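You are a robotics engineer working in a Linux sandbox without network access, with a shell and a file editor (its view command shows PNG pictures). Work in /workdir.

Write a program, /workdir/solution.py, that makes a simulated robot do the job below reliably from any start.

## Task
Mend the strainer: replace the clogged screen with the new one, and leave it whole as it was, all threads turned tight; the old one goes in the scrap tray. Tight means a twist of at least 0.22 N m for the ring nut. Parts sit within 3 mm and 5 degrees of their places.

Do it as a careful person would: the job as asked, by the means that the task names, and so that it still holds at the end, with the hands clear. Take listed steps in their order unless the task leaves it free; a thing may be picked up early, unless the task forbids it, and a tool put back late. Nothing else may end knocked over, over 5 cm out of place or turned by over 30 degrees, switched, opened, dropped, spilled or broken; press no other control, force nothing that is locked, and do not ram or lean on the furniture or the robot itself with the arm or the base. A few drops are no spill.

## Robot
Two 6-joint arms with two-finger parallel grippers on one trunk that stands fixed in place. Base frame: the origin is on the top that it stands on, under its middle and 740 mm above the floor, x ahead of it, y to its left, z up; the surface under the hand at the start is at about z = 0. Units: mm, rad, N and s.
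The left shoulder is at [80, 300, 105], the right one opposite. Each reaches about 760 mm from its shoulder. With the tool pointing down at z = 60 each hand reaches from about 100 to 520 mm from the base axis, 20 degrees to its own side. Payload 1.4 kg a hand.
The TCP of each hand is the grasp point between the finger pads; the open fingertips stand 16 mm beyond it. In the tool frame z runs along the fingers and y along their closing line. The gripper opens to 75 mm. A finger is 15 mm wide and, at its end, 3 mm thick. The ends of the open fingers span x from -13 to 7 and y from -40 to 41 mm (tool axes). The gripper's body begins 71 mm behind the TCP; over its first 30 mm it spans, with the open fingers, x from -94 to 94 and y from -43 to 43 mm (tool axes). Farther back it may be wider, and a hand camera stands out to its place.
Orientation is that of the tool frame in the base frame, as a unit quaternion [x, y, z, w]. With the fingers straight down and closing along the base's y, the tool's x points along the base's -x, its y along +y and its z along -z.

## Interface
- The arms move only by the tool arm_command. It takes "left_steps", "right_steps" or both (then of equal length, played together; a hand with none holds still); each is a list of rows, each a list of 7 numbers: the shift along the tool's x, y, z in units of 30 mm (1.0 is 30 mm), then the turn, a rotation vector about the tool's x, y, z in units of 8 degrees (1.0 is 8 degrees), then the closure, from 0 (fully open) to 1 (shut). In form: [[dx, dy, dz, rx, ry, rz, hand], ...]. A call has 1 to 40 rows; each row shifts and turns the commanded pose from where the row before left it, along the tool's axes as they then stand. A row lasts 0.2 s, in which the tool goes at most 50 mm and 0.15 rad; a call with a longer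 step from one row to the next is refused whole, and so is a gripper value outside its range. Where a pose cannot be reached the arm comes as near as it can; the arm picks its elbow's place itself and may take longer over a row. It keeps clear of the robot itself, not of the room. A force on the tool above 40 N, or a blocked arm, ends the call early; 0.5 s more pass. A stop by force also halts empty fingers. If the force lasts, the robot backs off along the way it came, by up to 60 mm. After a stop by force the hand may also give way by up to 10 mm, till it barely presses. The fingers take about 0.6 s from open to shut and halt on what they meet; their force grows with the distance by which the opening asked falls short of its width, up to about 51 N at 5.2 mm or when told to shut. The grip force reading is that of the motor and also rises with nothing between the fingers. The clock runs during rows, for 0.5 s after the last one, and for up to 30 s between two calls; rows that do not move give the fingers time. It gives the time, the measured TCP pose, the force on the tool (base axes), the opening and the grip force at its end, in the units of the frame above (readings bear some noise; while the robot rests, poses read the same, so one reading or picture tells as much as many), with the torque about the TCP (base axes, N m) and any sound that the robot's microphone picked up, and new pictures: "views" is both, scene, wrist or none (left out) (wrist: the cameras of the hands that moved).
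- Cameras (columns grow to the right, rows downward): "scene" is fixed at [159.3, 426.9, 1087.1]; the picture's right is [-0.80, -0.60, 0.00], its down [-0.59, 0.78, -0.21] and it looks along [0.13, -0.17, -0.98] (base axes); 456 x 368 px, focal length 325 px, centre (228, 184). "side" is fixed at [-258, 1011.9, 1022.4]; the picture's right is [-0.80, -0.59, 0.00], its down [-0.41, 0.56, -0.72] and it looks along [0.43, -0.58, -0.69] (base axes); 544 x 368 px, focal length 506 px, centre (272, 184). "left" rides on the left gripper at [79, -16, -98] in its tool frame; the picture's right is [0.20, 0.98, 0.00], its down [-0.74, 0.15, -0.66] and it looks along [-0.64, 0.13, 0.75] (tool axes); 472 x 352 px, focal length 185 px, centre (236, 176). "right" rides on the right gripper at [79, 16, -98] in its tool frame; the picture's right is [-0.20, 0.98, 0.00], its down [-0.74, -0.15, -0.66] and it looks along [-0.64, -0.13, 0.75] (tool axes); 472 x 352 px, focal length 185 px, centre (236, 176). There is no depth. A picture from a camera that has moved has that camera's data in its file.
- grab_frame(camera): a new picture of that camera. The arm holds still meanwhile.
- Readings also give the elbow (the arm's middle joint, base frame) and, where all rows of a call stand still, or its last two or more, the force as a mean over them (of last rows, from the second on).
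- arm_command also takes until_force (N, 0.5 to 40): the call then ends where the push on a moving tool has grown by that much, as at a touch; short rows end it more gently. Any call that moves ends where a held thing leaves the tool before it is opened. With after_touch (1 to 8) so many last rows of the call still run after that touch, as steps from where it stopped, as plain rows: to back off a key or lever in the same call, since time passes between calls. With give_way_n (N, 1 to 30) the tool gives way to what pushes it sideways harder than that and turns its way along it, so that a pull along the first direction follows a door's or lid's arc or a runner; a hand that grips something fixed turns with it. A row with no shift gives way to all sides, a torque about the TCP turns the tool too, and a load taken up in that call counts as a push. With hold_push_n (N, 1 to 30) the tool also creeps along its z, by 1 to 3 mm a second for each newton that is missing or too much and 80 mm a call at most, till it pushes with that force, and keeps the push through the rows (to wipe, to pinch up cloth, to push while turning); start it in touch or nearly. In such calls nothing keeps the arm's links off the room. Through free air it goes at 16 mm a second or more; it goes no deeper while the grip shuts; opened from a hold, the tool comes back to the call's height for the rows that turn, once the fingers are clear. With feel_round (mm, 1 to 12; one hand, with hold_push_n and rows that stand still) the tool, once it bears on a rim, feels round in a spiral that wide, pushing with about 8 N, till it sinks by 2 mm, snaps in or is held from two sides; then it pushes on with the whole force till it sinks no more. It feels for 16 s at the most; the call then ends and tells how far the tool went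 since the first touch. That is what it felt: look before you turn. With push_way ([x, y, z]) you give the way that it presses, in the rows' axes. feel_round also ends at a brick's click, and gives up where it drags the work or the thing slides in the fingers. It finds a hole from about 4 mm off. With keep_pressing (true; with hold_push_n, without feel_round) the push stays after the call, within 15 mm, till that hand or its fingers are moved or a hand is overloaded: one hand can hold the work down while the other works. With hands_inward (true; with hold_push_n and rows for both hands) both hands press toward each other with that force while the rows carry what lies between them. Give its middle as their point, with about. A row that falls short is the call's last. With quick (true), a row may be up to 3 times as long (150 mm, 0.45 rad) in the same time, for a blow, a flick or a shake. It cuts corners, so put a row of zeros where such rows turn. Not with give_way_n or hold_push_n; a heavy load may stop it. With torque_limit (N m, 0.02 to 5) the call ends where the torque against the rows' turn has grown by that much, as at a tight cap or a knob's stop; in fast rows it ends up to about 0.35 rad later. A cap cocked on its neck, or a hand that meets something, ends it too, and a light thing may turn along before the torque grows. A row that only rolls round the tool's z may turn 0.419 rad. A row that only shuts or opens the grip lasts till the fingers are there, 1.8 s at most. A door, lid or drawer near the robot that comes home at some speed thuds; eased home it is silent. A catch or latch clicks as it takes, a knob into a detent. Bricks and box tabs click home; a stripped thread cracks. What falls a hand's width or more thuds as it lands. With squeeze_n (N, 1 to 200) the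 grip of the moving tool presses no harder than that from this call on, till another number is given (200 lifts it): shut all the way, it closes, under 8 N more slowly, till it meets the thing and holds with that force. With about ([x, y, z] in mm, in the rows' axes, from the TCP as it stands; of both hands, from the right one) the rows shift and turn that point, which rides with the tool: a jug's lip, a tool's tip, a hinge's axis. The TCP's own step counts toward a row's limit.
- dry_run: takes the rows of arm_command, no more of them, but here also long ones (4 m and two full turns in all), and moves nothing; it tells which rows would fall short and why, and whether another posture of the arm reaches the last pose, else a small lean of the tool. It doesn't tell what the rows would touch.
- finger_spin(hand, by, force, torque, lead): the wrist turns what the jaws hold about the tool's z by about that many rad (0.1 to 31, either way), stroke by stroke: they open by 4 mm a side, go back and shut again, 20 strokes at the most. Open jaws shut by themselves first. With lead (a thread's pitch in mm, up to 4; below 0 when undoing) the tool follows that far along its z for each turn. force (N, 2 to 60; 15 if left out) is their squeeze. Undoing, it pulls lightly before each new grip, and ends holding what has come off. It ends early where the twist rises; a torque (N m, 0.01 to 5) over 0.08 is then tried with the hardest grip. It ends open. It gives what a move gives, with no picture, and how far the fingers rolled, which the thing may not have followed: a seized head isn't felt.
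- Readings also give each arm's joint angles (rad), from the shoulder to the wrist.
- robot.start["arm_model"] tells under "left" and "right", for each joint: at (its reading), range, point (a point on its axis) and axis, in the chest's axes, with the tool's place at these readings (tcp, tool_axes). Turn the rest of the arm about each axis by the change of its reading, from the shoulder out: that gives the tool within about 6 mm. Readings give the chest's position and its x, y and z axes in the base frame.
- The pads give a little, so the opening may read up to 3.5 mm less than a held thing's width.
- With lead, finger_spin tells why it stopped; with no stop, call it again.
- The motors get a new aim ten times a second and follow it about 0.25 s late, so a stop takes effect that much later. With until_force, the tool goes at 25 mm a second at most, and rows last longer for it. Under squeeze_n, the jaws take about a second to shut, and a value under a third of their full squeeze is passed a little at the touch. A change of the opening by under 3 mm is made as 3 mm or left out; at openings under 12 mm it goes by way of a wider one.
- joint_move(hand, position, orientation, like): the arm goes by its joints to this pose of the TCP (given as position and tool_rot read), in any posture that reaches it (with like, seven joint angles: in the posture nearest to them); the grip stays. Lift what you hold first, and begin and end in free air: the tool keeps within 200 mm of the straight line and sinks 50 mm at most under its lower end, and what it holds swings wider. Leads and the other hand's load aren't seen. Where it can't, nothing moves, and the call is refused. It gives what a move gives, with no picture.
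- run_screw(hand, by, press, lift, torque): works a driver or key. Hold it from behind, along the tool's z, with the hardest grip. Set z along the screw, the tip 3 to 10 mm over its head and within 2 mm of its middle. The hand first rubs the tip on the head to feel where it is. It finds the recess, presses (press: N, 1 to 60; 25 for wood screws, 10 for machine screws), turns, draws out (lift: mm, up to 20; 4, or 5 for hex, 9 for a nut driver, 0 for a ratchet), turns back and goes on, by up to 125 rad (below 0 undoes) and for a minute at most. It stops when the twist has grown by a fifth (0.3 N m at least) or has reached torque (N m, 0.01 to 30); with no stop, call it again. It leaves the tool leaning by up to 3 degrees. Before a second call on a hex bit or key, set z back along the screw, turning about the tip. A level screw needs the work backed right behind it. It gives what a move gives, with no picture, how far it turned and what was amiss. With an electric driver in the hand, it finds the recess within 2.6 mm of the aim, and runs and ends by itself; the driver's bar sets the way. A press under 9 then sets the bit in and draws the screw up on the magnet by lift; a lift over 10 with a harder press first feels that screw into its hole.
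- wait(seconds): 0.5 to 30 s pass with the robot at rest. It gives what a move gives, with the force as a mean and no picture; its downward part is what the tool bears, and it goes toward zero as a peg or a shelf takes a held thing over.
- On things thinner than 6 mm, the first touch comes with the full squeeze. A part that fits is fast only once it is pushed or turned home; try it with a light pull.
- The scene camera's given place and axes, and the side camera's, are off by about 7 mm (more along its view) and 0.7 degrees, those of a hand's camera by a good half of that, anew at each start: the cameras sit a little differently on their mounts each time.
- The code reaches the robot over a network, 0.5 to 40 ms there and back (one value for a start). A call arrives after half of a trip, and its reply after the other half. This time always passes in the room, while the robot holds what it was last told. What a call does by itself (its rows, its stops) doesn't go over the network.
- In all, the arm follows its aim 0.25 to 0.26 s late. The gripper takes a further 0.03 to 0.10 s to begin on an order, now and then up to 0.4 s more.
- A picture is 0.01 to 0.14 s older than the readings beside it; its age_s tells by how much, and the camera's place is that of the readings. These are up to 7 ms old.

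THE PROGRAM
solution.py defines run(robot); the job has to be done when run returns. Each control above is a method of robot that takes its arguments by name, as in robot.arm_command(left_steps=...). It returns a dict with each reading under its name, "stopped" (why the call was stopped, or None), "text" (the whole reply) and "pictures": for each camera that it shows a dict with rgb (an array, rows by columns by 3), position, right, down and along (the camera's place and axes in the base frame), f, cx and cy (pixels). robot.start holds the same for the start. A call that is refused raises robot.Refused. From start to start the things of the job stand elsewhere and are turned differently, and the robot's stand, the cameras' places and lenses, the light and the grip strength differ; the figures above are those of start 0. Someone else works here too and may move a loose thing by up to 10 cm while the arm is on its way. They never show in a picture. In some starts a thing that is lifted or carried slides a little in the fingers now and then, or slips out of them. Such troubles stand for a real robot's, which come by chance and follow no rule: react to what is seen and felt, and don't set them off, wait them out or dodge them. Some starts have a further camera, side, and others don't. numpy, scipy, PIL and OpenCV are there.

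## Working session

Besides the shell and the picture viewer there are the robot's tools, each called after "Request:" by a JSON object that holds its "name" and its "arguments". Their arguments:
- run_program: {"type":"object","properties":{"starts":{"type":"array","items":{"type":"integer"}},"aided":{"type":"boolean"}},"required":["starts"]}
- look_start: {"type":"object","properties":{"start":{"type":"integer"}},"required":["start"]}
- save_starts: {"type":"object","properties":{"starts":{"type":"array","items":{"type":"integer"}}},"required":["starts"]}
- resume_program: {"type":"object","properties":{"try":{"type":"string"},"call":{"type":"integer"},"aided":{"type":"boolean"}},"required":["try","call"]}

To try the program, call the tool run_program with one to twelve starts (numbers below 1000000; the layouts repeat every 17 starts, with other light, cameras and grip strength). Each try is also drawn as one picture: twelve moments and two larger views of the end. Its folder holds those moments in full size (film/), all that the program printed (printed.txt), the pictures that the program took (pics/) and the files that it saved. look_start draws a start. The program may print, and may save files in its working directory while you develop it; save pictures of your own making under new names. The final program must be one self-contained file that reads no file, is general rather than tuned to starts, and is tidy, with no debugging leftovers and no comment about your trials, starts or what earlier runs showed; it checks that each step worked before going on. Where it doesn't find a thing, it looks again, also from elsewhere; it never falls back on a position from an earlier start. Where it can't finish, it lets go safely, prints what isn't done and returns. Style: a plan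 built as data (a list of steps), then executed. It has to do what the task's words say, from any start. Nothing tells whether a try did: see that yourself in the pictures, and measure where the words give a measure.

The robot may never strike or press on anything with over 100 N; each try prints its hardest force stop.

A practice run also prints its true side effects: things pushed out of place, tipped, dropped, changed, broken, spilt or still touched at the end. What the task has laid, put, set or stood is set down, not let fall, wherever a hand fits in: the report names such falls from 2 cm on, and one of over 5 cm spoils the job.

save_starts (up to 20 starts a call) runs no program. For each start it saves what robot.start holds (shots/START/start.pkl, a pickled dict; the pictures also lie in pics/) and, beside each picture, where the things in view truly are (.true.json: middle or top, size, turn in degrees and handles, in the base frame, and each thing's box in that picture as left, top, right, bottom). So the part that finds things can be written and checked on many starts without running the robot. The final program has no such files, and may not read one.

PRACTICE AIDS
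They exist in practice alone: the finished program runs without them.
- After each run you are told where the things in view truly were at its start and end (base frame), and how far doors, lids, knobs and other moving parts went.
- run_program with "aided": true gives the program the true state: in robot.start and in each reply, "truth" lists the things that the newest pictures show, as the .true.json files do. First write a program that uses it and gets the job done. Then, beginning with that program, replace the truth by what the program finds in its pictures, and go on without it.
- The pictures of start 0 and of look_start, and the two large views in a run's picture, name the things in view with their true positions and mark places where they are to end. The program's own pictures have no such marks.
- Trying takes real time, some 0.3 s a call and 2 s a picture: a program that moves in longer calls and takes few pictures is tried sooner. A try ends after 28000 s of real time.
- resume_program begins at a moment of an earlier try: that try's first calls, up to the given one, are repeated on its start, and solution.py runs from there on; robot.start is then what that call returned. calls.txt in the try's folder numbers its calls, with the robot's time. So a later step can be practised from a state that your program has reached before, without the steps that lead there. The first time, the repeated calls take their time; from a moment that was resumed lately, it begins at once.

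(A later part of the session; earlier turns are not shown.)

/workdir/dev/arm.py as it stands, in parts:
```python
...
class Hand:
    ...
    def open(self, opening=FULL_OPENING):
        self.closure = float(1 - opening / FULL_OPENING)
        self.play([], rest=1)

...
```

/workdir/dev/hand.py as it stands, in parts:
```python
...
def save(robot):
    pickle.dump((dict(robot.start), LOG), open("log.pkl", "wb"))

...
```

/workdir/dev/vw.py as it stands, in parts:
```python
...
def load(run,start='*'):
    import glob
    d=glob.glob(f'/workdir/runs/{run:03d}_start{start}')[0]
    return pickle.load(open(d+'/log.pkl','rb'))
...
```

View /workdir/runs/030_start53/film.png

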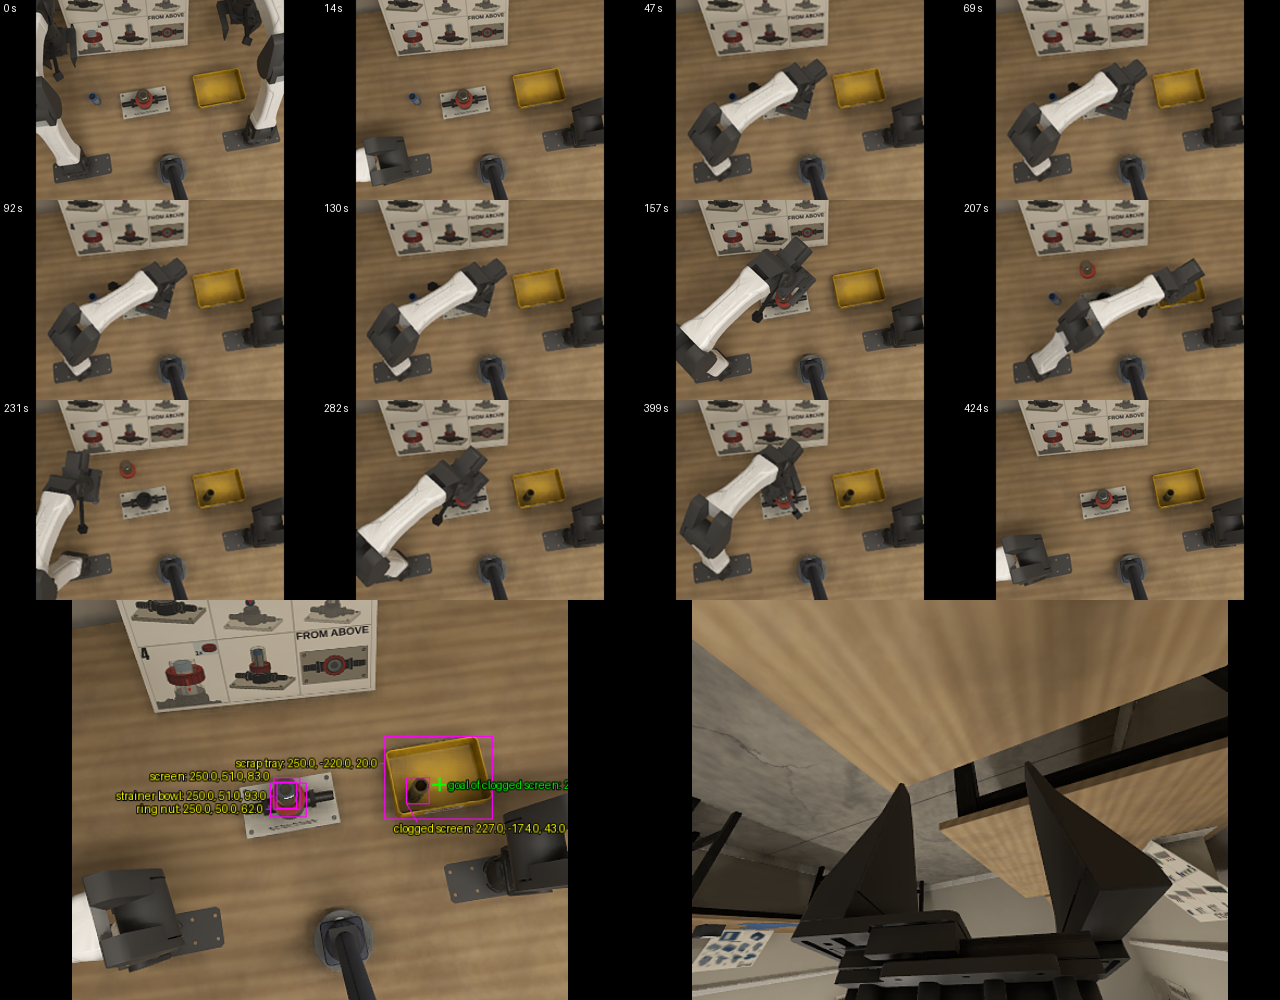

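```bash
cd /workdir/dev; cat x14.py; cat > t_lb.py <<'E'
import pickle,glob,re
for d in sorted(glob.glob('/workdir/runs/02[0-9]_start*/log.pkl')):
    try: start,L=pickle.load(open(d,'rb'))
    except Exception as e: continue
    seen=[]
    for i,l in enumerate(L):
        T={o['name']:o for o in l[3].get('truth',[]) if 'centre' in o}
        b,n=T.get('strainer bowl'),T.get('ring nut')
        if b and abs(b['tilt'])>25 or n and abs(n['tilt'])>25:
            s=(b and ([round(v) for v in b['centre']],b['tilt'],b['yaw']), n and ([round(v) for v in n['centre']],n['tilt'],n['yaw']))
            if not seen or seen[-1][1]!=s: seen.append((i,s))
    if seen:
        print(d.split('/')[3], len(L))
        for s in seen[:2]+seen[-1:]: print('   ',s)
E
python t_lb.py; cat find.py | sed -n 60,140p
```

```text
_plain = _run
LAYOUTS = {0:(351,609),1:(258,465),2:(285,219),3:(365,133),4:(246,191),5:(228,156),6:(302,438),7:(265,469),8:(375,291),9:(101,146),10:(225,97),11:(178,168),12:(235,153),13:(216,383),14:(281,480),15:(151,190),16:(343,569)}
def _drop_on_way(part, share, skip=0):
    f, done = Job.travel, []
    def travel(self, P, R):
        if self.held() is not part or len(done) > skip: return f(self, P, R)
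        if np.linalg.norm((P - self.hand.pose()[0])[:2]) < 60: return f(self, P, R)
        done.append(1)
        if len(done) <= skip: return f(self, P, R)
        H, robot = self.hand, self.hand.robot
        def dropping(poses):
            k = max(1, int(share * len(poses))); log("** FAULT drop", part.name, k, len(poses))
            class Fake:
                Refused = robot.Refused
                def arm_command(_, left_steps, **o):
                    return robot.arm_command(left_steps=[r[:6] + [1.0 if i < k else 0.0] for i, r in enumerate(left_steps)], **o)
            H.robot = Fake(); H.follow(poses[:k + 3], 3); H.robot = robot; H.closure = 0.0
            H.nudge(UP * 25); H.shut(25); self.check_hold()
        self.go = dropping
        try: f(self, P, R)
        finally: del self.go
    Job.travel = travel
def _run(robot):
    c = {o["name"]: o["centre"] for o in robot.start["truth"] if "centre" in o}["screen"]
    s = min(LAYOUTS, key=lambda k: np.hypot(LAYOUTS[k][0] - c[0], LAYOUTS[k][1] - c[1]))
    _drop_on_way(*FAULTS[s]); _plain(robot)
FAULTS = {0: (NEW_SCREEN, .2), 1: (OLD_SCREEN, .1), 2: (OLD_SCREEN, .05), 3: (BOWL, .05), 4: (OLD_SCREEN, .15), 5: (NEW_SCREEN, .25), 6: (OLD_SCREEN, .2), 7: (NEW_SCREEN, .3),
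          8: (NEW_SCREEN, .4), 9: (OLD_SCREEN, .1), 10: (NEW_SCREEN, .3), 11: (NEW_SCREEN, .5), 12: (OLD_SCREEN, .2), 13: (NEW_SCREEN, .35), 14: (BOWL, .25, 1), 15: (OLD_SCREEN, .3), 16: (NEW_SCREEN, .3)}
021_start10 321
    (71, (([390, 258, 25], 100, -121.0), ([366, 270, 29], 91, -122.0)))
    (72, (([390, 258, 25], 99, -121.0), ([366, 270, 29], 91, -122.0)))
    (123, (([328, 328, 71], 101, 7.0), ([330, 307, 74], 100, -8.0)))
021_start3 167
    (73, (([154, 67, 26], 84, -99.0), ([148, 68, 28], 90, -95.0)))
    (94, (([158, 65, 27], 84, -98.0), ([153, 66, 28], 90, -92.0)))
    (163, (([350, 234, 26], 85, 179.0), ([350, 248, 28], 90, -179.0)))
021_start5 139
    (72, (([208, 37, 27], 103, -101.0), ([214, 34, 30], 115, -114.0)))
    (73, (([208, 38, 27], 103, -102.0), ([214, 35, 30], 115, -114.0)))
    (73, (([208, 38, 27], 103, -102.0), ([214, 35, 30], 115, -114.0)))
029_start44 234
    (197, (([389, 312, 32], 116, -48.0), ([397, 320, 28], 130, -78.0)))
    (197, (([389, 312, 32], 116, -48.0), ([397, 320, 28], 130, -78.0)))
    """A red nut between two dark pipes, on a pale plate on the bare top: (score, centre, yaw)."""
    colours, best = Colours(view), (0.0, None, None)
    area = (view.f / view.t[2]) ** 2
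    for uv in blobs(colours.red, 250 * area, 6000 * area):
        guess = view.at_height(uv, NUT_TOP - 6) * [1, 1, 0] + UP * PLATE[2]
        for yaw in np.radians(np.arange(-180, 0, 2)):
            X, plate = flatten(view, colours.pale - 2.0 * colours.table, guess, yaw, 126, 3)
            _, table = flatten(view, colours.table, guess, yaw, 126, 3)
            _, dark = flatten(view, colours.dark, guess + UP * (PIPE_Z - PLATE[2]), yaw, 126, 3)
            around = border_mean(table, PLATE[:2], 15, 3)
            pipes = (81 * box_mean(dark, (81, 9), 3) - 36 * box_mean(dark, (36, 9), 3)) / 45
            score = (box_mean(plate, PLATE[:2], 3) + around + pipes) * (np.linalg.norm(X - guess, axis=-1) < 24)
            k = np.unravel_index(score.argmax(), score.shape)
            if score[k] > best[0]:
                best = (float(score[k]), X[k] * [1, 1, 0], yaw)
    return best


def find_tray(view, near=None):
    """The yellow tray, which may be partly hidden: (score, centre, yaw)."""
    colours, best = Colours(view), (0.0, None, None)
    yellow = opened(colours.yellow, 3)
    patches = blobs(yellow, 60)
    if not patches:
        return best
    guess = view.at_height(patches[0], TRAY[2] / 2) if near is None else near
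    rows, columns = np.nonzero(yellow)
    close = np.linalg.norm((view.at_height(np.c_[columns, rows], TRAY[2] / 2) - guess)[:, :2], axis=1) < 220
    if not close.any():
        return best
    hull = cv2.fillConvexPoly(np.zeros(yellow.shape, np.uint8), cv2.convexHull(np.c_[columns, rows][close].astype(np.int32)), 1) > 0
    evidence = np.where(hull, 1.0, -1.0 * colours.table)
    for yaw in np.radians(np.arange(-180, 0, 5)):
        levels = [flatten(view, evidence, guess * [1, 1, 0] + UP * z, yaw, 220, 4) for z in (4, TRAY[2])]
        score = box_mean((levels[0][1] + levels[1][1]) / 2, TRAY[:2], 4)
        k = np.unravel_index(score.argmax(), score.shape)
        if score[k] > best[0]:
            best = (float(score[k]), levels[0][0][k] * [1, 1, 0], yaw)
    return best


def tray_floor(view, centre, yaw):
    """Brightness over the tray's floor, as a share of its middle value."""
    _, values = flatten(view, view.rgb[..., 0], centre + UP * TRAY[2] / 2, yaw, 84, 2)
    values = box_mean(values, (8, 8), 2)[6:-6, 18:-18]
    return values / (np.median(values) + 1)


def find_standing(view, part, near):
    """An upright part on the top near a point: (share of its outline that agrees, foot, axis)."""
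    best, length = (0.0, None, None), part.profiles[-1][-1][1]
    patches = blobs(opened(getattr(Colours(view), part.colour), 3), 60)
    for guess in [near] + [view.at_height(uv, length - 6) * LEVEL for uv in patches]:
        if np.linalg.norm(guess - near) < 130:
            prior = lambda foot, axis: np.r_[(foot - guess * LEVEL) / [30, 30, 1.5], (axis - UP) / 0.01]
            foot, axis, (count, share) = fit_part(view, part.colour, part.profiles, guess, UP, prior, (12, 7, 4, 2))
            if share > best[0] and count > 30 and abs(foot[2]) < 12 and axis[2] > 0.98:
                best = (share, foot, UP)
    return best


def find_lying(view, part, near):
    """The same for a screen on its side, starting from a box of its size laid over its colour."""
    mask = opened(getattr(Colours(view), part.colour), 2)
    half, best = np.array([part.length, part.width]) / 2 + 2, (0.0, near, UP)
    for yaw in np.radians(np.arange(0, 180, 5)):
        X, values = flatten(view, mask, near * LEVEL + UP * part.width / 2, yaw, 130, 2)
        score = (box_mean(values, half, 2) - 1.5 * border_mean(values, half, 14, 2)) * (np.linalg.norm(X - near, axis=-1) < 80)
        k = np.unravel_index(score.argmax(), score.shape)
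        if score[k] > best[0]:
            best = (score[k], X[k], turn(UP * yaw)[:, 0])
    score, middle, along = best
    prior = lambda foot, axis: np.r_[(foot + axis * part.length / 2 - middle) / [10, 10, 3], (axis - along) / 0.1]
    foot, axis, (_, share) = fit_part(view, part.colour, part.profiles, middle - along * part.length / 2, along, prior)
    return share + score / 2 if score > 0.08 else 0.0, foot, axis
```

```bash
cd /workdir/dev; cat core.py
```

```text
# ---------------------------------------------------------------- geometry

def turn(v):
    """Rotation matrices for rotation vectors."""
    return Rotation.from_rotvec(v).as_matrix()


def turn_between(a, b):
    """Rotation vector, in outer axes, that takes orientation b to a."""
    return Rotation.from_matrix(a @ np.swapaxes(b, -1, -2)).as_rotvec()


def unit(v):
    return v / (np.linalg.norm(v, axis=-1, keepdims=True) + 1e-12)


def apply(R, v):
    return np.einsum("...ij,...j->...i", R, v)


def tool_axes(heading, lean, roll=0.0):
    """Tool pointing down, leaning outward along the heading, then rolled about the vertical."""
    return turn(UP * (heading + roll)) @ turn([0, -lean, 0]) @ np.diag([-1.0, 1.0, -1.0])


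class Chain:
    """The arm's nominal kinematics."""

    def __init__(self, start, side):
        m = start["arm_model"][side]
        self.used = [i for i, a in enumerate(m["axis"]) if np.linalg.norm(a) > 0.5]
        chest, origin = np.array(start["chest axes"], float).T, np.array(start["chest position"], float)
        self.at, self.limits = np.array(m["at"])[self.used], np.array(m["range"])[self.used]
        self.points = np.array(m["point"])[self.used] @ chest.T + origin
        self.axes = unit(np.array(m["axis"])[self.used] @ chest.T)
        self.tcp = chest @ m["tcp"] + origin
        self.tool = Rotation.from_matrix(chest @ np.array(m["tool_axes"]).T).as_matrix()
        self.base = self.points[0] * [1, 1, 0]
        self.span = np.linalg.norm(np.diff(self.points[1:4], axis=0), axis=1).sum()

    def forward(self, q):
        """TCP, tool axes, joint points and joint axes for one posture or a stack of them."""
        steps = turn(((q - self.at)[..., None] * self.axes).reshape(-1, 3)).reshape(q.shape + (3, 3))
        R, t, points, axes = np.eye(3), np.zeros(q.shape[:-1] + (3,)), [], []
        for i, (point, axis) in enumerate(zip(self.points, self.axes)):
            points.append(R @ point + t)
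            R = R @ steps[..., i, :, :]
            t = points[-1] - R @ point
            axes.append(R @ axis)
        return R @ self.tcp + t, R @ self.tool, np.stack(points, -2), np.stack(axes, -2)

    def inverse(self, p, R, q=None):
        """Joint angles for a pose, and their margin to the limits and to full stretch (below 0: out of reach)."""
        if q is None:
            d = p - self.base
            q = self.at.copy()
            q[0] += np.arctan2(d[1], d[0]) * self.axes[0, 2]
        for _ in range(40):
            tcp, tool, points, axes = self.forward(q)
            miss = np.r_[p - tcp, 200 * turn_between(R, tool)]
            if np.linalg.norm(miss) < 0.05:
                slack = self.span - np.linalg.norm(points[3] - points[1])
                return q, min(*(q - self.limits[:, 0]), *(self.limits[:, 1] - q), (slack - 5) / 130)
            J = np.vstack([np.cross(axes, tcp - points).T, 200 * axes.T])
            step = np.linalg.solve(J.T @ J + 4 * np.eye(6), J.T @ miss)
            q = q + step * min(1, 0.4 / np.abs(step).max())
        return q, -1.0


# ---------------------------------------------------------------- pictures

class View:
    """A picture with the pose of its camera."""

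    def __init__(self, picture, R=None, t=None):
        self.picture = picture
        self.rgb = picture["rgb"].astype(np.float32)
        self.f, self.centre = picture["f"], np.array([picture["cx"], picture["cy"]])
        given = np.c_[picture["right"], picture["down"], picture["along"]]
        self.R = Rotation.from_matrix(given).as_matrix() if R is None else R
        self.t = np.array(picture["position"], float) if t is None else t

    def project(self, X, nudge=None):
        """Pixels of points; nudge turns (per 200 mm) and shifts the camera first."""
        R, t = self.nudged(nudge) if nudge is not None else (self.R, self.t)
        Y = (X - t) @ R
        return self.centre + self.f * Y[..., :2] / np.maximum(Y[..., 2:], 1.0)

    def nudged(self, nudge):
        return turn(nudge[:3] / 200) @ self.R, self.t + nudge[3:]

    def rays(self, uv):
        xy = (np.asarray(uv, float) - self.centre) / self.f
        return np.concatenate([xy, np.ones_like(xy[..., :1])], -1) @ self.R.T

    def at_height(self, uv, z):
        d = self.rays(uv)
        return self.t + d * (z - self.t[2]) / np.minimum(d[..., 2:], -1e-3)

    def normals(self, X, tangent):
        """Pixels of outline points and their outward normals; tangents run anticlockwise as seen."""
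        uv = self.project(X)
        d = unit(self.project(X + tangent) - uv)
        return uv, np.c_[-d[:, 1], d[:, 0]]


def sample(image, uv):
    """Bilinear samples at an (n, m, 2) array of pixel places; NaN outside the picture."""
    uv = (uv - 0.5).astype(np.float32)
    return cv2.remap(image, uv[..., 0], uv[..., 1], cv2.INTER_LINEAR,
                     borderMode=cv2.BORDER_CONSTANT, borderValue=[np.nan] * 4)


def warmth(c):
    return (c[..., 0] - c[..., 2]) / (c.sum(-1) + 20)


def redness(c):
    return (c[..., 0] - c[..., 1]) / (c.sum(-1) + 20)


# Each kind of outline: a mix of colours that falls across it, and a test of the colours inside and outside.
OUTLINES = {
    "plate": ((0.3, 0.3, 0.4), lambda a, b: ((warmth(b) - warmth(a) > 0.025) & (a[..., 2] > 1.08 * b[..., 2])
                                             & (a.sum(-1) > 170) & (b.sum(-1) > 110))),
    "red": ((1.0, -1.0, 0), lambda a, b: (redness(a) > 0.15) & (redness(a) - redness(b) > 0.08)),
    "blue": ((-1.0, 0, 1.0), lambda a, b: (warmth(a) < -0.04) & (warmth(b) - warmth(a) > 0.08)),
    "dark": ((-1.0, 0, 0), lambda a, b: b[..., 0] > 1.4 * a[..., 0] + 5),
    "olive": ((-1.0, 0, 0), lambda a, b: (b[..., 0] > 1.15 * a[..., 0] + 3) & (warmth(a) > 0.05) & (redness(a) < 0.12)),
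}


def find_edges(view, kind, uv, normal, reach, gap=3.0):
    """Search along the normals for the outline; gives its places and which of them were found."""
    mix, test = OUTLINES[kind]
    pad = int(gap * 4)
    s = np.arange(-reach * 4 - pad, reach * 4 + pad + 1) / 4
    along = np.c_[-normal[:, 1], normal[:, 0]]
    colours = sum(sample(view.rgb, (uv + k * along)[:, None] + s[:, None] * normal[:, None]) for k in (-1, 0, 1)) / 3
    level = colours @ np.array(mix, np.float32)
    fall = np.nan_to_num(level[:, pad - 4:-pad - 4] - level[:, pad + 4:4 - pad])
    s = s[pad:-pad]
    score = fall * test(colours[:, :-2 * pad], colours[:, 2 * pad:]) * (1 - 0.3 * (s / reach) ** 2)
    best = score.argmax(1)
    rows = np.arange(len(uv))
    peak = fall[rows, best]
    weight = np.maximum(0, fall - 0.6 * peak[:, None]) * (np.abs(s - s[best, None]) < 1.7)
    found = (score[rows, best] > 4) & (best > 1) & (best < len(s) - 2) & (peak > 0.9 * (fall * (weight > 0)).max(1))
    offset = (weight * s).sum(1) / (weight.sum(1) + 1e-9)
    return uv + offset[:, None] * normal, found


def fit_outline(view, outline, pixels, x, prior, reaches):
    """Fit parameters x so that an outline meets the edges in the picture.

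    outline(x) gives (kind, key, pixels, normals, weight) groups, pixels(x, key) a group's pixels for
    other parameters, prior(x) further residuals. Gives x, its information matrix, and the count
    and share of the points that agree, by kind.
    """
    for reach in reaches:
        groups = []
        for kind, key, uv, normal, weight in outline(x):
            if len(uv):
                seen = np.isfinite(sample(view.rgb, uv[:, None] + np.array([-4, 4])[:, None] * normal[:, None])).all((1, 2))
                edge, found = find_edges(view, kind, uv, normal, reach)
                groups.append((kind, key, edge, normal, weight * found, seen))

        def misses(y):
            return [((pixels(y, key) - edge) * normal).sum(1) for _, key, edge, normal, _, _ in groups]

        weights = np.concatenate([g[4] for g in groups] + [[]])
        for _ in range(4):
            miss = np.concatenate(misses(x) + [[]])
            w = weights / np.sqrt(1 + (miss / (0.25 * reach)) ** 2) / max(1.0, reach / 3)
            total = lambda y: np.r_[w * np.concatenate(misses(y) + [[]]), prior(y)]
            r = total(x)
            J = np.array([(total(x + 0.01 * e) - r) / 0.01 for e in np.eye(len(x))]).T
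            x = x - np.linalg.solve(J.T @ J, J.T @ r)
    agree = {}
    for (kind, _, _, _, weight, seen), miss in zip(groups, misses(x)):
        agree[kind] = agree.get(kind, 0) + np.array([((weight > 0) & (np.abs(miss) < 1.0)).sum(), seen.sum()])
    return x, J[:len(w)].T @ J[:len(w)], {k: (n, n / max(m, 1)) for k, (n, m) in agree.items()}


def hidden(X, eye, centre, axis, radius, low, high):
    """Which points lie behind a cylinder."""
    d = unit(eye - X)
    P = X + np.arange(3, 200, 3.0)[:, None, None] * d - centre
    h = P @ axis
    return ((h > low) & (h < high) & ((P ** 2).sum(-1) - h ** 2 < radius ** 2)).any(0)
```

```bash
cd /workdir/dev; cat > t_lb2.py <<'E'
import pickle,sys
from PIL import Image, ImageDraw
import numpy as np
ims=[]
for d,idx in [('021_start10',range(68,130)),('021_start3',range(70,167)),('021_start5',range(68,139)),('029_start44',range(190,234))]:
    start,L=pickle.load(open('/workdir/runs/%s/log.pkl'%d,'rb'))
    n=0
    for i in idx:
        if i>=len(L): break
        l=L[i]
        if l[0]=='grab_frame' and l[1]['camera']=='left':
            T={o['name']:o for o in l[3].get('truth',[]) if 'centre' in o}
            b=T.get('strainer bowl')
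            if b and b['tilt']>25 and n<3 and (n==0 or i-last>6):
                im=Image.fromarray(l[3]['pictures']['left']['rgb']); ImageDraw.Draw(im).text((4,4),'%s %d'%(d,i)); ims.append(im); n+=1; last=i
                if n==1: print(d,i,b,T.get('ring nut'))
W,H=ims[0].size
out=Image.new('RGB',(W*3,H*((len(ims)+2)//3)))
for k,im in enumerate(ims): out.paste(im,(k%3*W,k//3*H))
out.save('/tmp/lb.png'); print(len(ims))
E
python t_lb2.py; tail -40 ../runs/029_start44/log.txt | cut -c1-200
```

```text
021_start10 77 {'name': 'strainer bowl', 'centre': [390.0, 258.0, 25.0], 'size': [48.0, 48.0, 70.0], 'yaw': -121.0, 'tilt': 99, 'foot_top_z': [-13.0, 64.0]} {'name': 'ring nut', 'centre': [366.0, 270.0, 29.0], 'size': [58.0, 58.0, 20.0], 'yaw': -122.0, 'tilt': 91, 'foot_top_z': [-12.0, 69.0]}
021_start3 79 {'name': 'strainer bowl', 'centre': [154.0, 67.0, 26.0], 'size': [48.0, 48.0, 70.0], 'yaw': -99.0, 'tilt': 84, 'foot_top_z': [-7.0, 59.0]} {'name': 'ring nut', 'centre': [148.0, 68.0, 28.0], 'size': [58.0, 58.0, 20.0], 'yaw': -95.0, 'tilt': 90, 'foot_top_z': [-12.0, 69.0]}
021_start5 78 {'name': 'strainer bowl', 'centre': [208.0, 38.0, 27.0], 'size': [48.0, 48.0, 70.0], 'yaw': -102.0, 'tilt': 103, 'foot_top_z': [-14.0, 68.0]} {'name': 'ring nut', 'centre': [214.0, 35.0, 30.0], 'size': [58.0, 58.0, 20.0], 'yaw': -114.0, 'tilt': 115, 'foot_top_z': [-5.0, 65.0]}
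029_start44 202 {'name': 'strainer bowl', 'centre': [389.0, 312.0, 32.0], 'size': [48.0, 48.0, 70.0], 'yaw': -48.0, 'tilt': 116, 'foot_top_z': [-8.0, 71.0]} {'name': 'ring nut', 'centre': [397.0, 320.0, 28.0], 'size': [58.0, 58.0, 20.0], 'yaw': -78.0, 'tilt': 130, 'foot_top_z': [-9.0, 66.0]}
12
> get_free
 > withdraw
> bring bowl strainer
 > search bowl
  > come_over_strainer
   > travel [337.4 141.8 165. ] R
    226 t378 n15 P [336.5 143.2 167.7] lag [-0.9  1.4  2.7] F [0.1, 1.3, -0.5] Tz 0.0 gap 75.0 
  > seated_height bowl
   > sight
    227 look left scre[350, 151, 83] y-158 t0 stra[389, 312, 32] y-48 t116 ring[397, 320, 28] y-78 t130 clog[333, -75, 43] y-116 t0 scra[350, -120, 20] y-90 t0
      cam [-0.3  0.3 -0.2  0.5  0.4  0.3] {plate:(70,1.01)}
   < sight view 
     part [337.4 141.8  58. ] [ 0.   0.  57.3] (0,0.00)
     part [337.4 141.8  58. ] [ 0.   0.  57.3] (0,0.00)
     part [337.4 141.8  58. ] [ 0.   0.  57.3] (0,0.00)
     part [337.4 141.8  58. ] [ 0.   0.  57.3] (0,0.00)
     part [337.4 141.8  58. ] [ 0.   0.  57.3] (0,0.00)
  > step_aside left 1.75
   > travel [ 24.4 496.8 200. ] R
    228 t384 n24 P [ 23.3 499.2 200.7] lag [-0.9  2.5  0.7] F [0.5, 0.7, 0.3] Tz 0.01 gap 75.0 
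  229 look scene scre[350, 151, 83] y-158 t0 stra[389, 312, 32] y-48 t116 ring[397, 320, 28] y-78 t130 clog[333, -75, 43] y-116 t0
  > step_aside left -1.00
   > travel [168.1 131.7 200. ] R
    230 t390 n27 P [168.2 131.5 201.3] lag [ 0.1 -0.2  1.3] F [1.7, -0.7, 0.6] Tz -0.03 gap 75.0 
  231 look scene scre[350, 151, 83] y-158 t0 stra[389, 312, 32] y-48 t116 ring[397, 320, 28] y-78 t130 clog[333, -75, 43] y-116 t0 scra[350, -120, 20] y-90 t0
  > step_aside left 0.50
   > travel [235.5 395.9 200. ] R
    232 t394 n15 P [232.5 395.3 201.5] lag [-3.  -0.6  1.6] F [-0.2, -0.4, -1.5] Tz 0.01 gap 75.0 
  233 look scene scre[350, 151, 83] y-158 t0 stra[389, 312, 32] y-48 t116 ring[397, 320, 28] y-78 t130 clog[333, -75, 43] y-116 t0
  ! Trouble the bowl isn't found where it can be taken
 ! Trouble the bowl isn't found where it can be taken
> empty_hand
> get_free
 > withdraw
> let_go
> stand_clear
 > withdraw
 > step_aside left
  > travel [ 24.4 496.8 200. ] R
   234 t397 n13 P [ 25.6 495.6 202.5] lag [ 1.2 -1.2  2.5] F [1.0, -1.4, -0.5] Tz -0.05 gap 75.0 
```

View /tmp/lb.png

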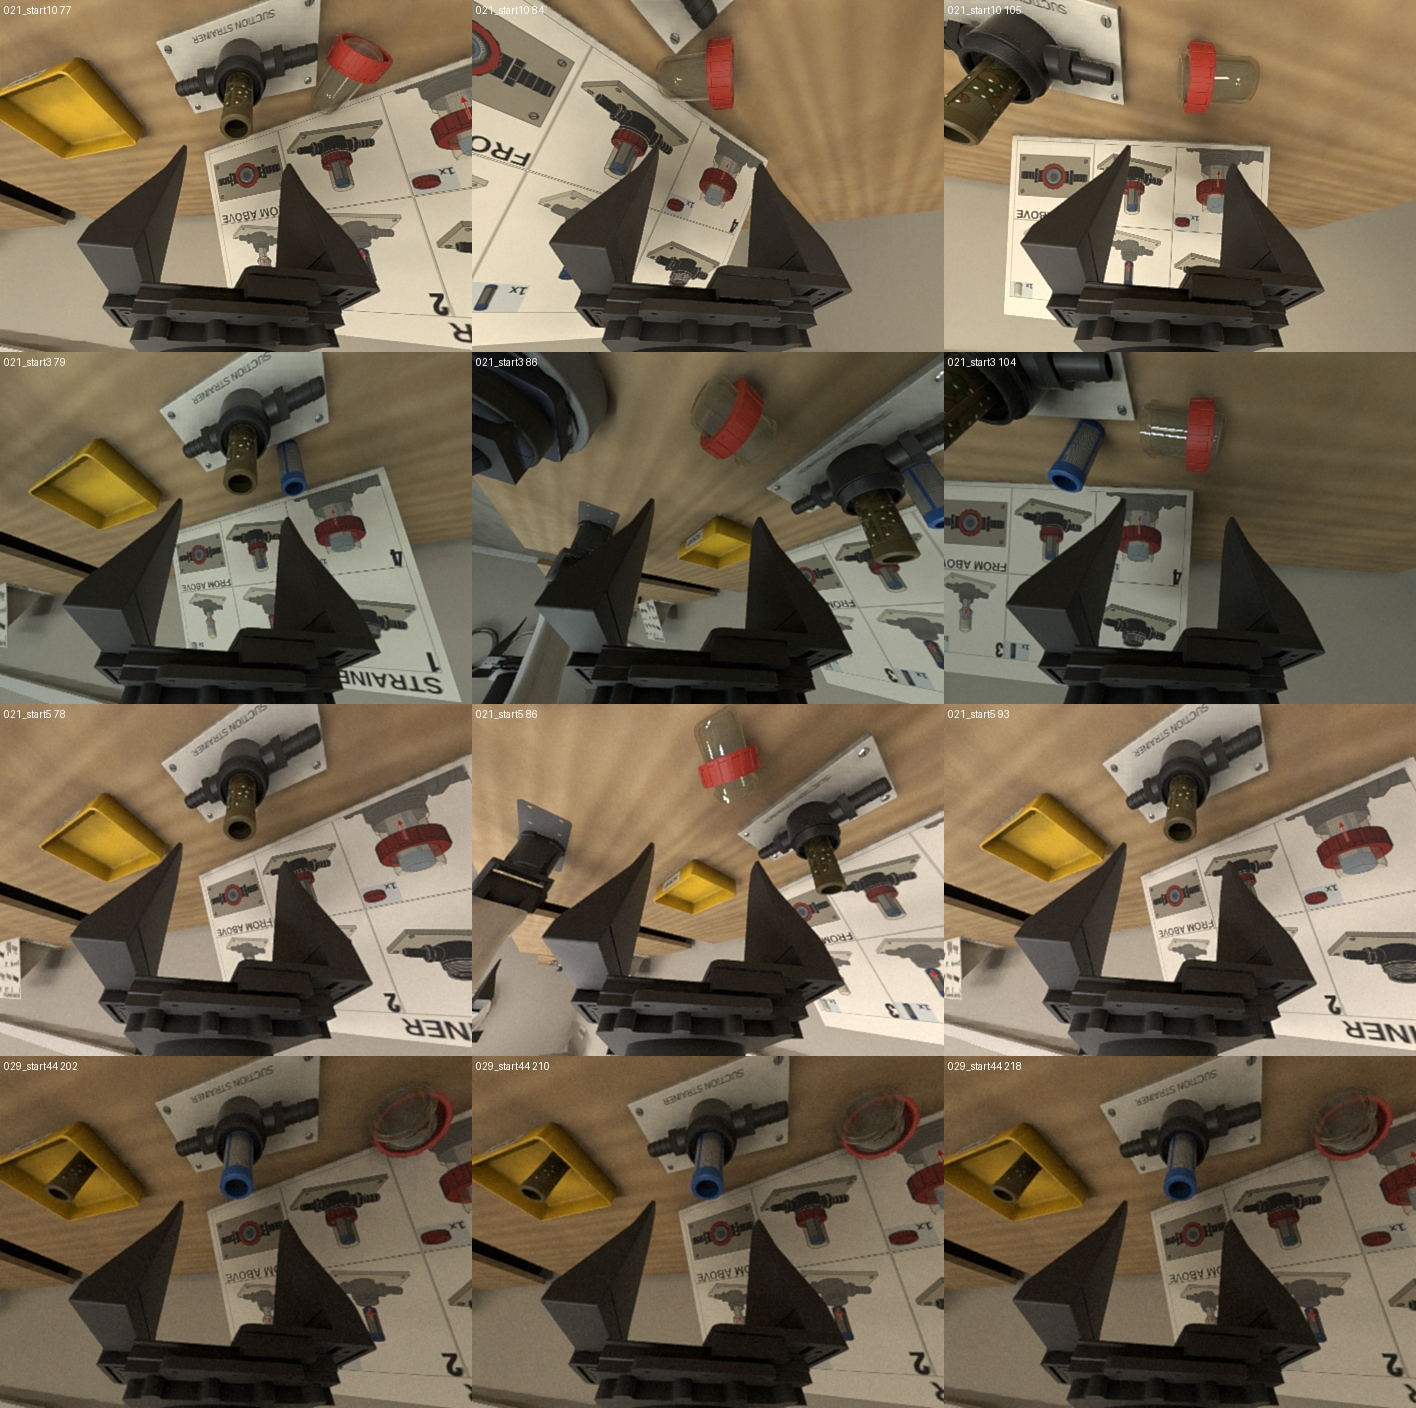

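Request:
{"name": "run_program", "arguments": {"starts": [65,66,67,68,69,70,71,72,73,74,75,76], "aided": false}}

```text
start 65: the program ran to its end; ended at 397 s after 245 calls; force stops 0; side effects: none; picture: runs/031_start65/film.png
truly, at the start (base frame, mm): screen middle [281.0, 480.0, 39.0], turned -62.0 degrees; strainer bowl middle [300.0, 350.0, 93.0], turned -90.0 degrees; ring nut middle [300.0, 350.0, 62.0], turned -90.0 degrees; clogged screen middle [300.0, 350.0, 83.0], turned -90.0 degrees; scrap tray top [300.0, 80.0, 4.0], turned -90.0 degrees; leaflet middle [565.0, 243.0, 133.0], turned -99.0 degrees; scrap tray middle [300.0, 80.0, 20.0], turned -90.0 degrees
truly, at the end (base frame, mm): screen middle [301.0, 350.0, 83.0], turned -114.0 degrees; strainer bowl middle [300.0, 350.0, 93.0], turned -92.0 degrees; ring nut middle [300.0, 350.0, 62.0], turned -78.0 degrees; clogged screen middle [305.0, 80.0, 43.0], turned -147.0 degrees; scrap tray top [300.0, 80.0, 4.0], turned -90.0 degrees
The strainer is mended.

start 66: the program ran to its end; ended at 404 s after 239 calls; force stops 0; side effects: none; picture: runs/031_start66/film.png
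truly, at the start (base frame, mm): screen middle [151.0, 190.0, 39.0], turned 90.0 degrees; strainer bowl middle [300.0, 100.0, 93.0], turned -90.0 degrees; ring nut middle [300.0, 100.0, 62.0], turned -90.0 degrees; clogged screen middle [300.0, 100.0, 83.0], turned -90.0 degrees; scrap tray top [300.0, -170.0, 4.0], turned -90.0 degrees; scrap tray middle [300.0, -170.0, 20.0], turned -90.0 degrees; leaflet middle [542.0, 148.0, 133.0], turned -106.0 degrees
truly, at the end (base frame, mm): screen middle [300.0, 100.0, 83.0], turned 75.0 degrees; strainer bowl middle [300.0, 100.0, 93.0], turned -90.0 degrees; ring nut middle [300.0, 100.0, 62.0], turned -82.0 degrees; clogged screen middle [281.0, -129.0, 43.0], turned -114.0 degrees; scrap tray top [300.0, -170.0, 4.0], turned -90.0 degrees
The strainer is mended.

start 67: the program ran to its end; ended at 278 s after 142 calls; force stops 0; side effects: none; picture: runs/031_start67/film.png
truly, at the start (base frame, mm): screen middle [343.0, 569.0, 39.0], turned -174.0 degrees; strainer bowl middle [300.0, 350.0, 93.0], turned -90.0 degrees; ring nut middle [300.0, 350.0, 62.0], turned -90.0 degrees; clogged screen middle [300.0, 350.0, 83.0], turned -90.0 degrees; scrap tray top [300.0, 80.0, 4.0], turned -90.0 degrees; leaflet middle [507.0, 456.0, 133.0], turned -81.0 degrees; scrap tray middle [300.0, 80.0, 20.0], turned -90.0 degrees
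truly, at the end (base frame, mm): screen middle [343.0, 569.0, 39.0], turned -174.0 degrees; strainer bowl middle [327.0, 203.0, 27.0], turned -27.0 degrees; ring nut middle [325.0, 200.0, 30.0], turned -105.0 degrees; clogged screen middle [320.0, 196.0, 25.0], turned 15.0 degrees; scrap tray top [299.0, 73.0, 4.0], turned -90.0 degrees
set the bowl and its nut aside: the bowl isn't between the fingers
set the bowl and its nut aside: the bowl isn't found where it can be taken
set the bowl and its nut aside: the bowl isn't found where it can be taken
set the bowl and its nut aside: the bowl isn't found where it can be taken
set the bowl and its nut aside: the bowl isn't found where it can be taken
set the bowl and its nut aside: the bowl isn't found where it can be taken
Not done: set the bowl and its nut aside; put the clogged screen in the scrap tray; fit the new screen; put the bowl and its nut back; turn the ring nut tight; take the hand away

start 68: the program ran to its end; ended at 401 s after 241 calls; force stops 0; side effects: none; picture: runs/031_start68/film.png
truly, at the start (base frame, mm): screen middle [351.0, 609.0, 39.0], turned 78.0 degrees; strainer bowl middle [300.0, 350.0, 93.0], turned -90.0 degrees; ring nut middle [300.0, 350.0, 62.0], turned -90.0 degrees; clogged screen middle [300.0, 350.0, 83.0], turned -90.0 degrees; scrap tray top [300.0, 80.0, 4.0], turned -90.0 degrees; leaflet middle [524.0, 349.0, 133.0], turned -89.0 degrees; scrap tray middle [300.0, 80.0, 20.0], turned -90.0 degrees
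truly, at the end (base frame, mm): screen middle [300.0, 350.0, 83.0], turned 42.0 degrees; strainer bowl middle [300.0, 350.0, 93.0], turned -86.0 degrees; ring nut middle [300.0, 350.0, 62.0], turned -81.0 degrees; clogged screen middle [298.0, 87.0, 43.0], turned -147.0 degrees; scrap tray top [300.0, 80.0, 4.0], turned -90.0 degrees
The strainer is mended.

start 69: the program ran to its end; ended at 401 s after 250 calls; force stops 0; side effects: none; picture: runs/031_start69/film.png
truly, at the start (base frame, mm): screen middle [258.0, 465.0, 39.0], turned -41.0 degrees; strainer bowl middle [300.0, 350.0, 93.0], turned -90.0 degrees; ring nut middle [300.0, 350.0, 62.0], turned -90.0 degrees; clogged screen middle [300.0, 350.0, 83.0], turned -90.0 degrees; scrap tray top [300.0, 80.0, 4.0], turned -90.0 degrees; leaflet middle [572.0, 245.0, 133.0], turned -81.0 degrees; scrap tray middle [300.0, 80.0, 20.0], turned -90.0 degrees
truly, at the end (base frame, mm): screen middle [301.0, 350.0, 83.0], turned -93.0 degrees; strainer bowl middle [301.0, 350.0, 93.0], turned -90.0 degrees; ring nut middle [300.0, 350.0, 62.0], turned -81.0 degrees; clogged screen middle [309.0, 82.0, 43.0], turned -145.0 degrees; scrap tray top [300.0, 80.0, 4.0], turned -90.0 degrees
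The strainer is mended.

start 70: the program ran to its end; ended at 404 s after 239 calls; force stops 0; side effects: none; picture: runs/031_start70/film.png
truly, at the start (base frame, mm): screen middle [285.0, 219.0, 39.0], turned -17.0 degrees; strainer bowl middle [250.0, 50.0, 93.0], turned -90.0 degrees; ring nut middle [250.0, 50.0, 62.0], turned -90.0 degrees; clogged screen middle [250.0, 50.0, 83.0], turned -90.0 degrees; scrap tray top [250.0, -220.0, 4.0], turned -90.0 degrees; scrap tray middle [250.0, -220.0, 20.0], turned -90.0 degrees; leaflet middle [554.0, 55.0, 133.0], turned -94.0 degrees
truly, at the end (base frame, mm): screen middle [250.0, 51.0, 83.0], turned -52.0 degrees; strainer bowl middle [250.0, 50.0, 93.0], turned -96.0 degrees; ring nut middle [250.0, 50.0, 62.0], turned -85.0 degrees; clogged screen middle [233.0, -180.0, 43.0], turned -108.0 degrees; scrap tray top [250.0, -220.0, 4.0], turned -90.0 degrees; scrap tray middle [250.0, -220.0, 20.0], turned -90.0 degrees
The strainer is mended.

start 71: the program ran to its end; ended at 403 s after 240 calls; force stops 0; side effects: none; picture: runs/031_start71/film.png
truly, at the start (base frame, mm): screen middle [365.0, 133.0, 39.0], turned 100.0 degrees; strainer bowl middle [300.0, 100.0, 93.0], turned -90.0 degrees; ring nut middle [300.0, 100.0, 62.0], turned -90.0 degrees; clogged screen middle [300.0, 100.0, 83.0], turned -90.0 degrees; scrap tray top [300.0, -170.0, 4.0], turned -90.0 degrees; scrap tray middle [300.0, -170.0, 20.0], turned -90.0 degrees; leaflet middle [551.0, 41.0, 133.0], turned -88.0 degrees
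truly, at the end (base frame, mm): screen middle [299.0, 100.0, 83.0], turned 65.0 degrees; strainer bowl middle [300.0, 100.0, 93.0], turned -88.0 degrees; ring nut middle [300.0, 100.0, 62.0], turned -87.0 degrees; clogged screen middle [283.0, -126.0, 43.0], turned -112.0 degrees; scrap tray top [300.0, -170.0, 4.0], turned -90.0 degrees
The strainer is mended.

start 72: the program ran to its end; ended at 418 s after 246 calls; force stops 0; side effects: none; picture: runs/031_start72/film.png
truly, at the start (base frame, mm): screen middle [246.0, 191.0, 39.0], turned -163.0 degrees; strainer bowl middle [250.0, 50.0, 93.0], turned -90.0 degrees; ring nut middle [250.0, 50.0, 62.0], turned -90.0 degrees; clogged screen middle [250.0, 50.0, 83.0], turned -90.0 degrees; scrap tray top [250.0, -220.0, 4.0], turned -90.0 degrees; scrap tray middle [250.0, -220.0, 20.0], turned -90.0 degrees; leaflet middle [479.0, -21.0, 133.0], turned -99.0 degrees
truly, at the end (base frame, mm): screen middle [250.0, 50.0, 83.0], turned -163.0 degrees; strainer bowl middle [250.0, 51.0, 93.0], turned -91.0 degrees; ring nut middle [250.0, 50.0, 62.0], turned -76.0 degrees; clogged screen middle [229.0, -180.0, 43.0], turned -108.0 degrees; scrap tray top [250.0, -220.0, 4.0], turned -90.0 degrees; scrap tray middle [250.0, -220.0, 20.0], turned -90.0 degrees
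The strainer is mended.

start 73: the program ran to its end; ended at 408 s after 243 calls; force stops 0; side effects: none; picture: runs/031_start73/film.png
truly, at the start (base frame, mm): screen middle [228.0, 156.0, 39.0], turned 127.0 degrees; strainer bowl middle [350.0, 50.0, 93.0], turned -90.0 degrees; ring nut middle [350.0, 50.0, 62.0], turned -90.0 degrees; clogged screen middle [350.0, 50.0, 83.0], turned -90.0 degrees; scrap tray top [350.0, -220.0, 4.0], turned -90.0 degrees; scrap tray middle [350.0, -220.0, 20.0], turned -90.0 degrees; leaflet middle [578.0, 77.0, 133.0], turned -82.0 degrees
truly, at the end (base frame, mm): screen middle [350.0, 51.0, 83.0], turned 125.0 degrees; strainer bowl middle [350.0, 50.0, 93.0], turned -89.0 degrees; ring nut middle [350.0, 50.0, 62.0], turned -84.0 degrees; clogged screen middle [337.0, -182.0, 43.0], turned -109.0 degrees; scrap tray top [350.0, -220.0, 4.0], turned -90.0 degrees
The strainer is mended.

start 74: the program ran to its end; ended at 399 s after 235 calls; force stops 0; side effects: none; picture: runs/031_start74/film.png
truly, at the start (base frame, mm): screen middle [302.0, 438.0, 39.0], turned 49.0 degrees; strainer bowl middle [250.0, 300.0, 93.0], turned -90.0 degrees; ring nut middle [250.0, 300.0, 62.0], turned -90.0 degrees; clogged screen middle [250.0, 300.0, 83.0], turned -90.0 degrees; scrap tray top [250.0, 30.0, 4.0], turned -90.0 degrees; leaflet middle [482.0, 403.0, 133.0], turned -101.0 degrees; scrap tray middle [250.0, 30.0, 20.0], turned -90.0 degrees
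truly, at the end (base frame, mm): screen middle [250.0, 300.0, 83.0], turned 20.0 degrees; strainer bowl middle [250.0, 300.0, 93.0], turned -91.0 degrees; ring nut middle [250.0, 300.0, 62.0], turned -86.0 degrees; clogged screen middle [246.0, 31.0, 43.0], turned -144.0 degrees; scrap tray top [250.0, 30.0, 4.0], turned -90.0 degrees
The strainer is mended.

start 75: the program ran to its end; ended at 403 s after 241 calls; force stops 0; side effects: none; picture: runs/031_start75/film.png
truly, at the start (base frame, mm): screen middle [265.0, 469.0, 39.0], turned -157.0 degrees; strainer bowl middle [300.0, 200.0, 93.0], turned -90.0 degrees; ring nut middle [300.0, 200.0, 62.0], turned -90.0 degrees; clogged screen middle [300.0, 200.0, 83.0], turned -90.0 degrees; scrap tray top [300.0, -70.0, 4.0], turned -90.0 degrees; leaflet middle [582.0, 228.0, 133.0], turned -92.0 degrees; scrap tray middle [300.0, -70.0, 20.0], turned -90.0 degrees
truly, at the end (base frame, mm): screen middle [300.0, 200.0, 83.0], turned 142.0 degrees; strainer bowl middle [300.0, 200.0, 93.0], turned -91.0 degrees; ring nut middle [300.0, 200.0, 62.0], turned -82.0 degrees; clogged screen middle [281.0, -36.0, 43.0], turned -126.0 degrees; scrap tray top [300.0, -70.0, 4.0], turned -90.0 degrees
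The strainer is mended.

start 76: the program ran to its end; ended at 412 s after 249 calls; force stops 0; side effects: none; picture: runs/031_start76/film.png
truly, at the start (base frame, mm): screen middle [375.0, 291.0, 39.0], turned -64.0 degrees; strainer bowl middle [354.0, 71.0, 93.0], turned -135.0 degrees; ring nut middle [354.0, 71.0, 62.0], turned -135.0 degrees; clogged screen middle [354.0, 71.0, 83.0], turned -135.0 degrees; scrap tray top [163.0, -120.0, 4.0], turned -135.0 degrees; scrap tray middle [163.0, -120.0, 20.0], turned -135.0 degrees; leaflet middle [507.0, -137.0, 133.0], turned -148.0 degrees
truly, at the end (base frame, mm): screen middle [353.0, 71.0, 83.0], turned -102.0 degrees; strainer bowl middle [354.0, 71.0, 93.0], turned -135.0 degrees; ring nut middle [354.0, 71.0, 62.0], turned -126.0 degrees; clogged screen middle [175.0, -99.0, 43.0], turned -171.0 degrees; scrap tray top [163.0, -120.0, 4.0], turned -135.0 degrees; scrap tray middle [163.0, -120.0, 20.0], turned -135.0 degrees
The strainer is mended.
```

```bash
cd /workdir; sed -n 55,95p runs/031_start67/calls.txt | tr '\n' ';'; ls runs/031_start67/pics | grep png | tr '\n' ' '; ls runs/031_start67/film
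```

```text
55 124.8 s arm_command;56 126.6 s arm_command;57 131.0 s arm_command;58 132.2 s arm_command;59 133.3 s arm_command;60 134.3 s arm_command;61 137.1 s arm_command;62 138.4 s arm_command;63 138.5 s grab_frame;64 140.2 s arm_command;65 140.3 s grab_frame;66 141.4 s arm_command;67 142.2 s arm_command;68 142.9 s arm_command;69 147.1 s arm_command;70 148.4 s arm_command;71 150.0 s arm_command;72 151.6 s arm_command;73 151.6 s grab_frame;74 155.9 s arm_command;75 155.9 s grab_frame;76 161.2 s arm_command;77 161.3 s grab_frame;78 164.1 s arm_command;79 164.2 s grab_frame;80 167.0 s arm_command;81 167.0 s grab_frame;82 170.3 s arm_command;83 170.3 s grab_frame;84 173.6 s arm_command;85 173.6 s grab_frame;86 176.4 s arm_command;87 176.5 s grab_frame;88 180.8 s arm_command;89 180.8 s grab_frame;90 186.1 s arm_command;91 186.1 s grab_frame;92 188.9 s arm_command;93 189.0 s grab_frame;94 191.8 s arm_command;95 191.9 s grab_frame;000_left.png 000_right.png 000_scene.png 000_side.png 001_scene.png 009_scene.png 011_left.png 014_left.png 016_left.png 019_left.png 020_scene.png 022_left.png 024_left.png 085_scene.png 087_left.png 096_left.png 099_scene.png 101_left.png 103_scene.png 105_left.png 107_scene.png 109_left.png 111_left.png 114_scene.png 116_left.png 118_scene.png 120_left.png 122_scene.png 124_left.png 126_left.png 129_scene.png 131_left.png 133_scene.png 135_left.png 137_scene.png 139_left.png 141_left.png 143_scene.png 145_left.png 147_scene.png 149_left.png 151_scene.png 153_left.png 155_left.png 157_scene.png 159_left.png 161_scene.png 163_left.png 165_scene.png 167_left.png 00_0s.png
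01_14s.png
02_32s.png
03_61s.png
04_83s.png
05_106s.png
06_133s.png
07_156s.png
08_181s.png
09_214s.png
10_245s.png
11_278s.png
```

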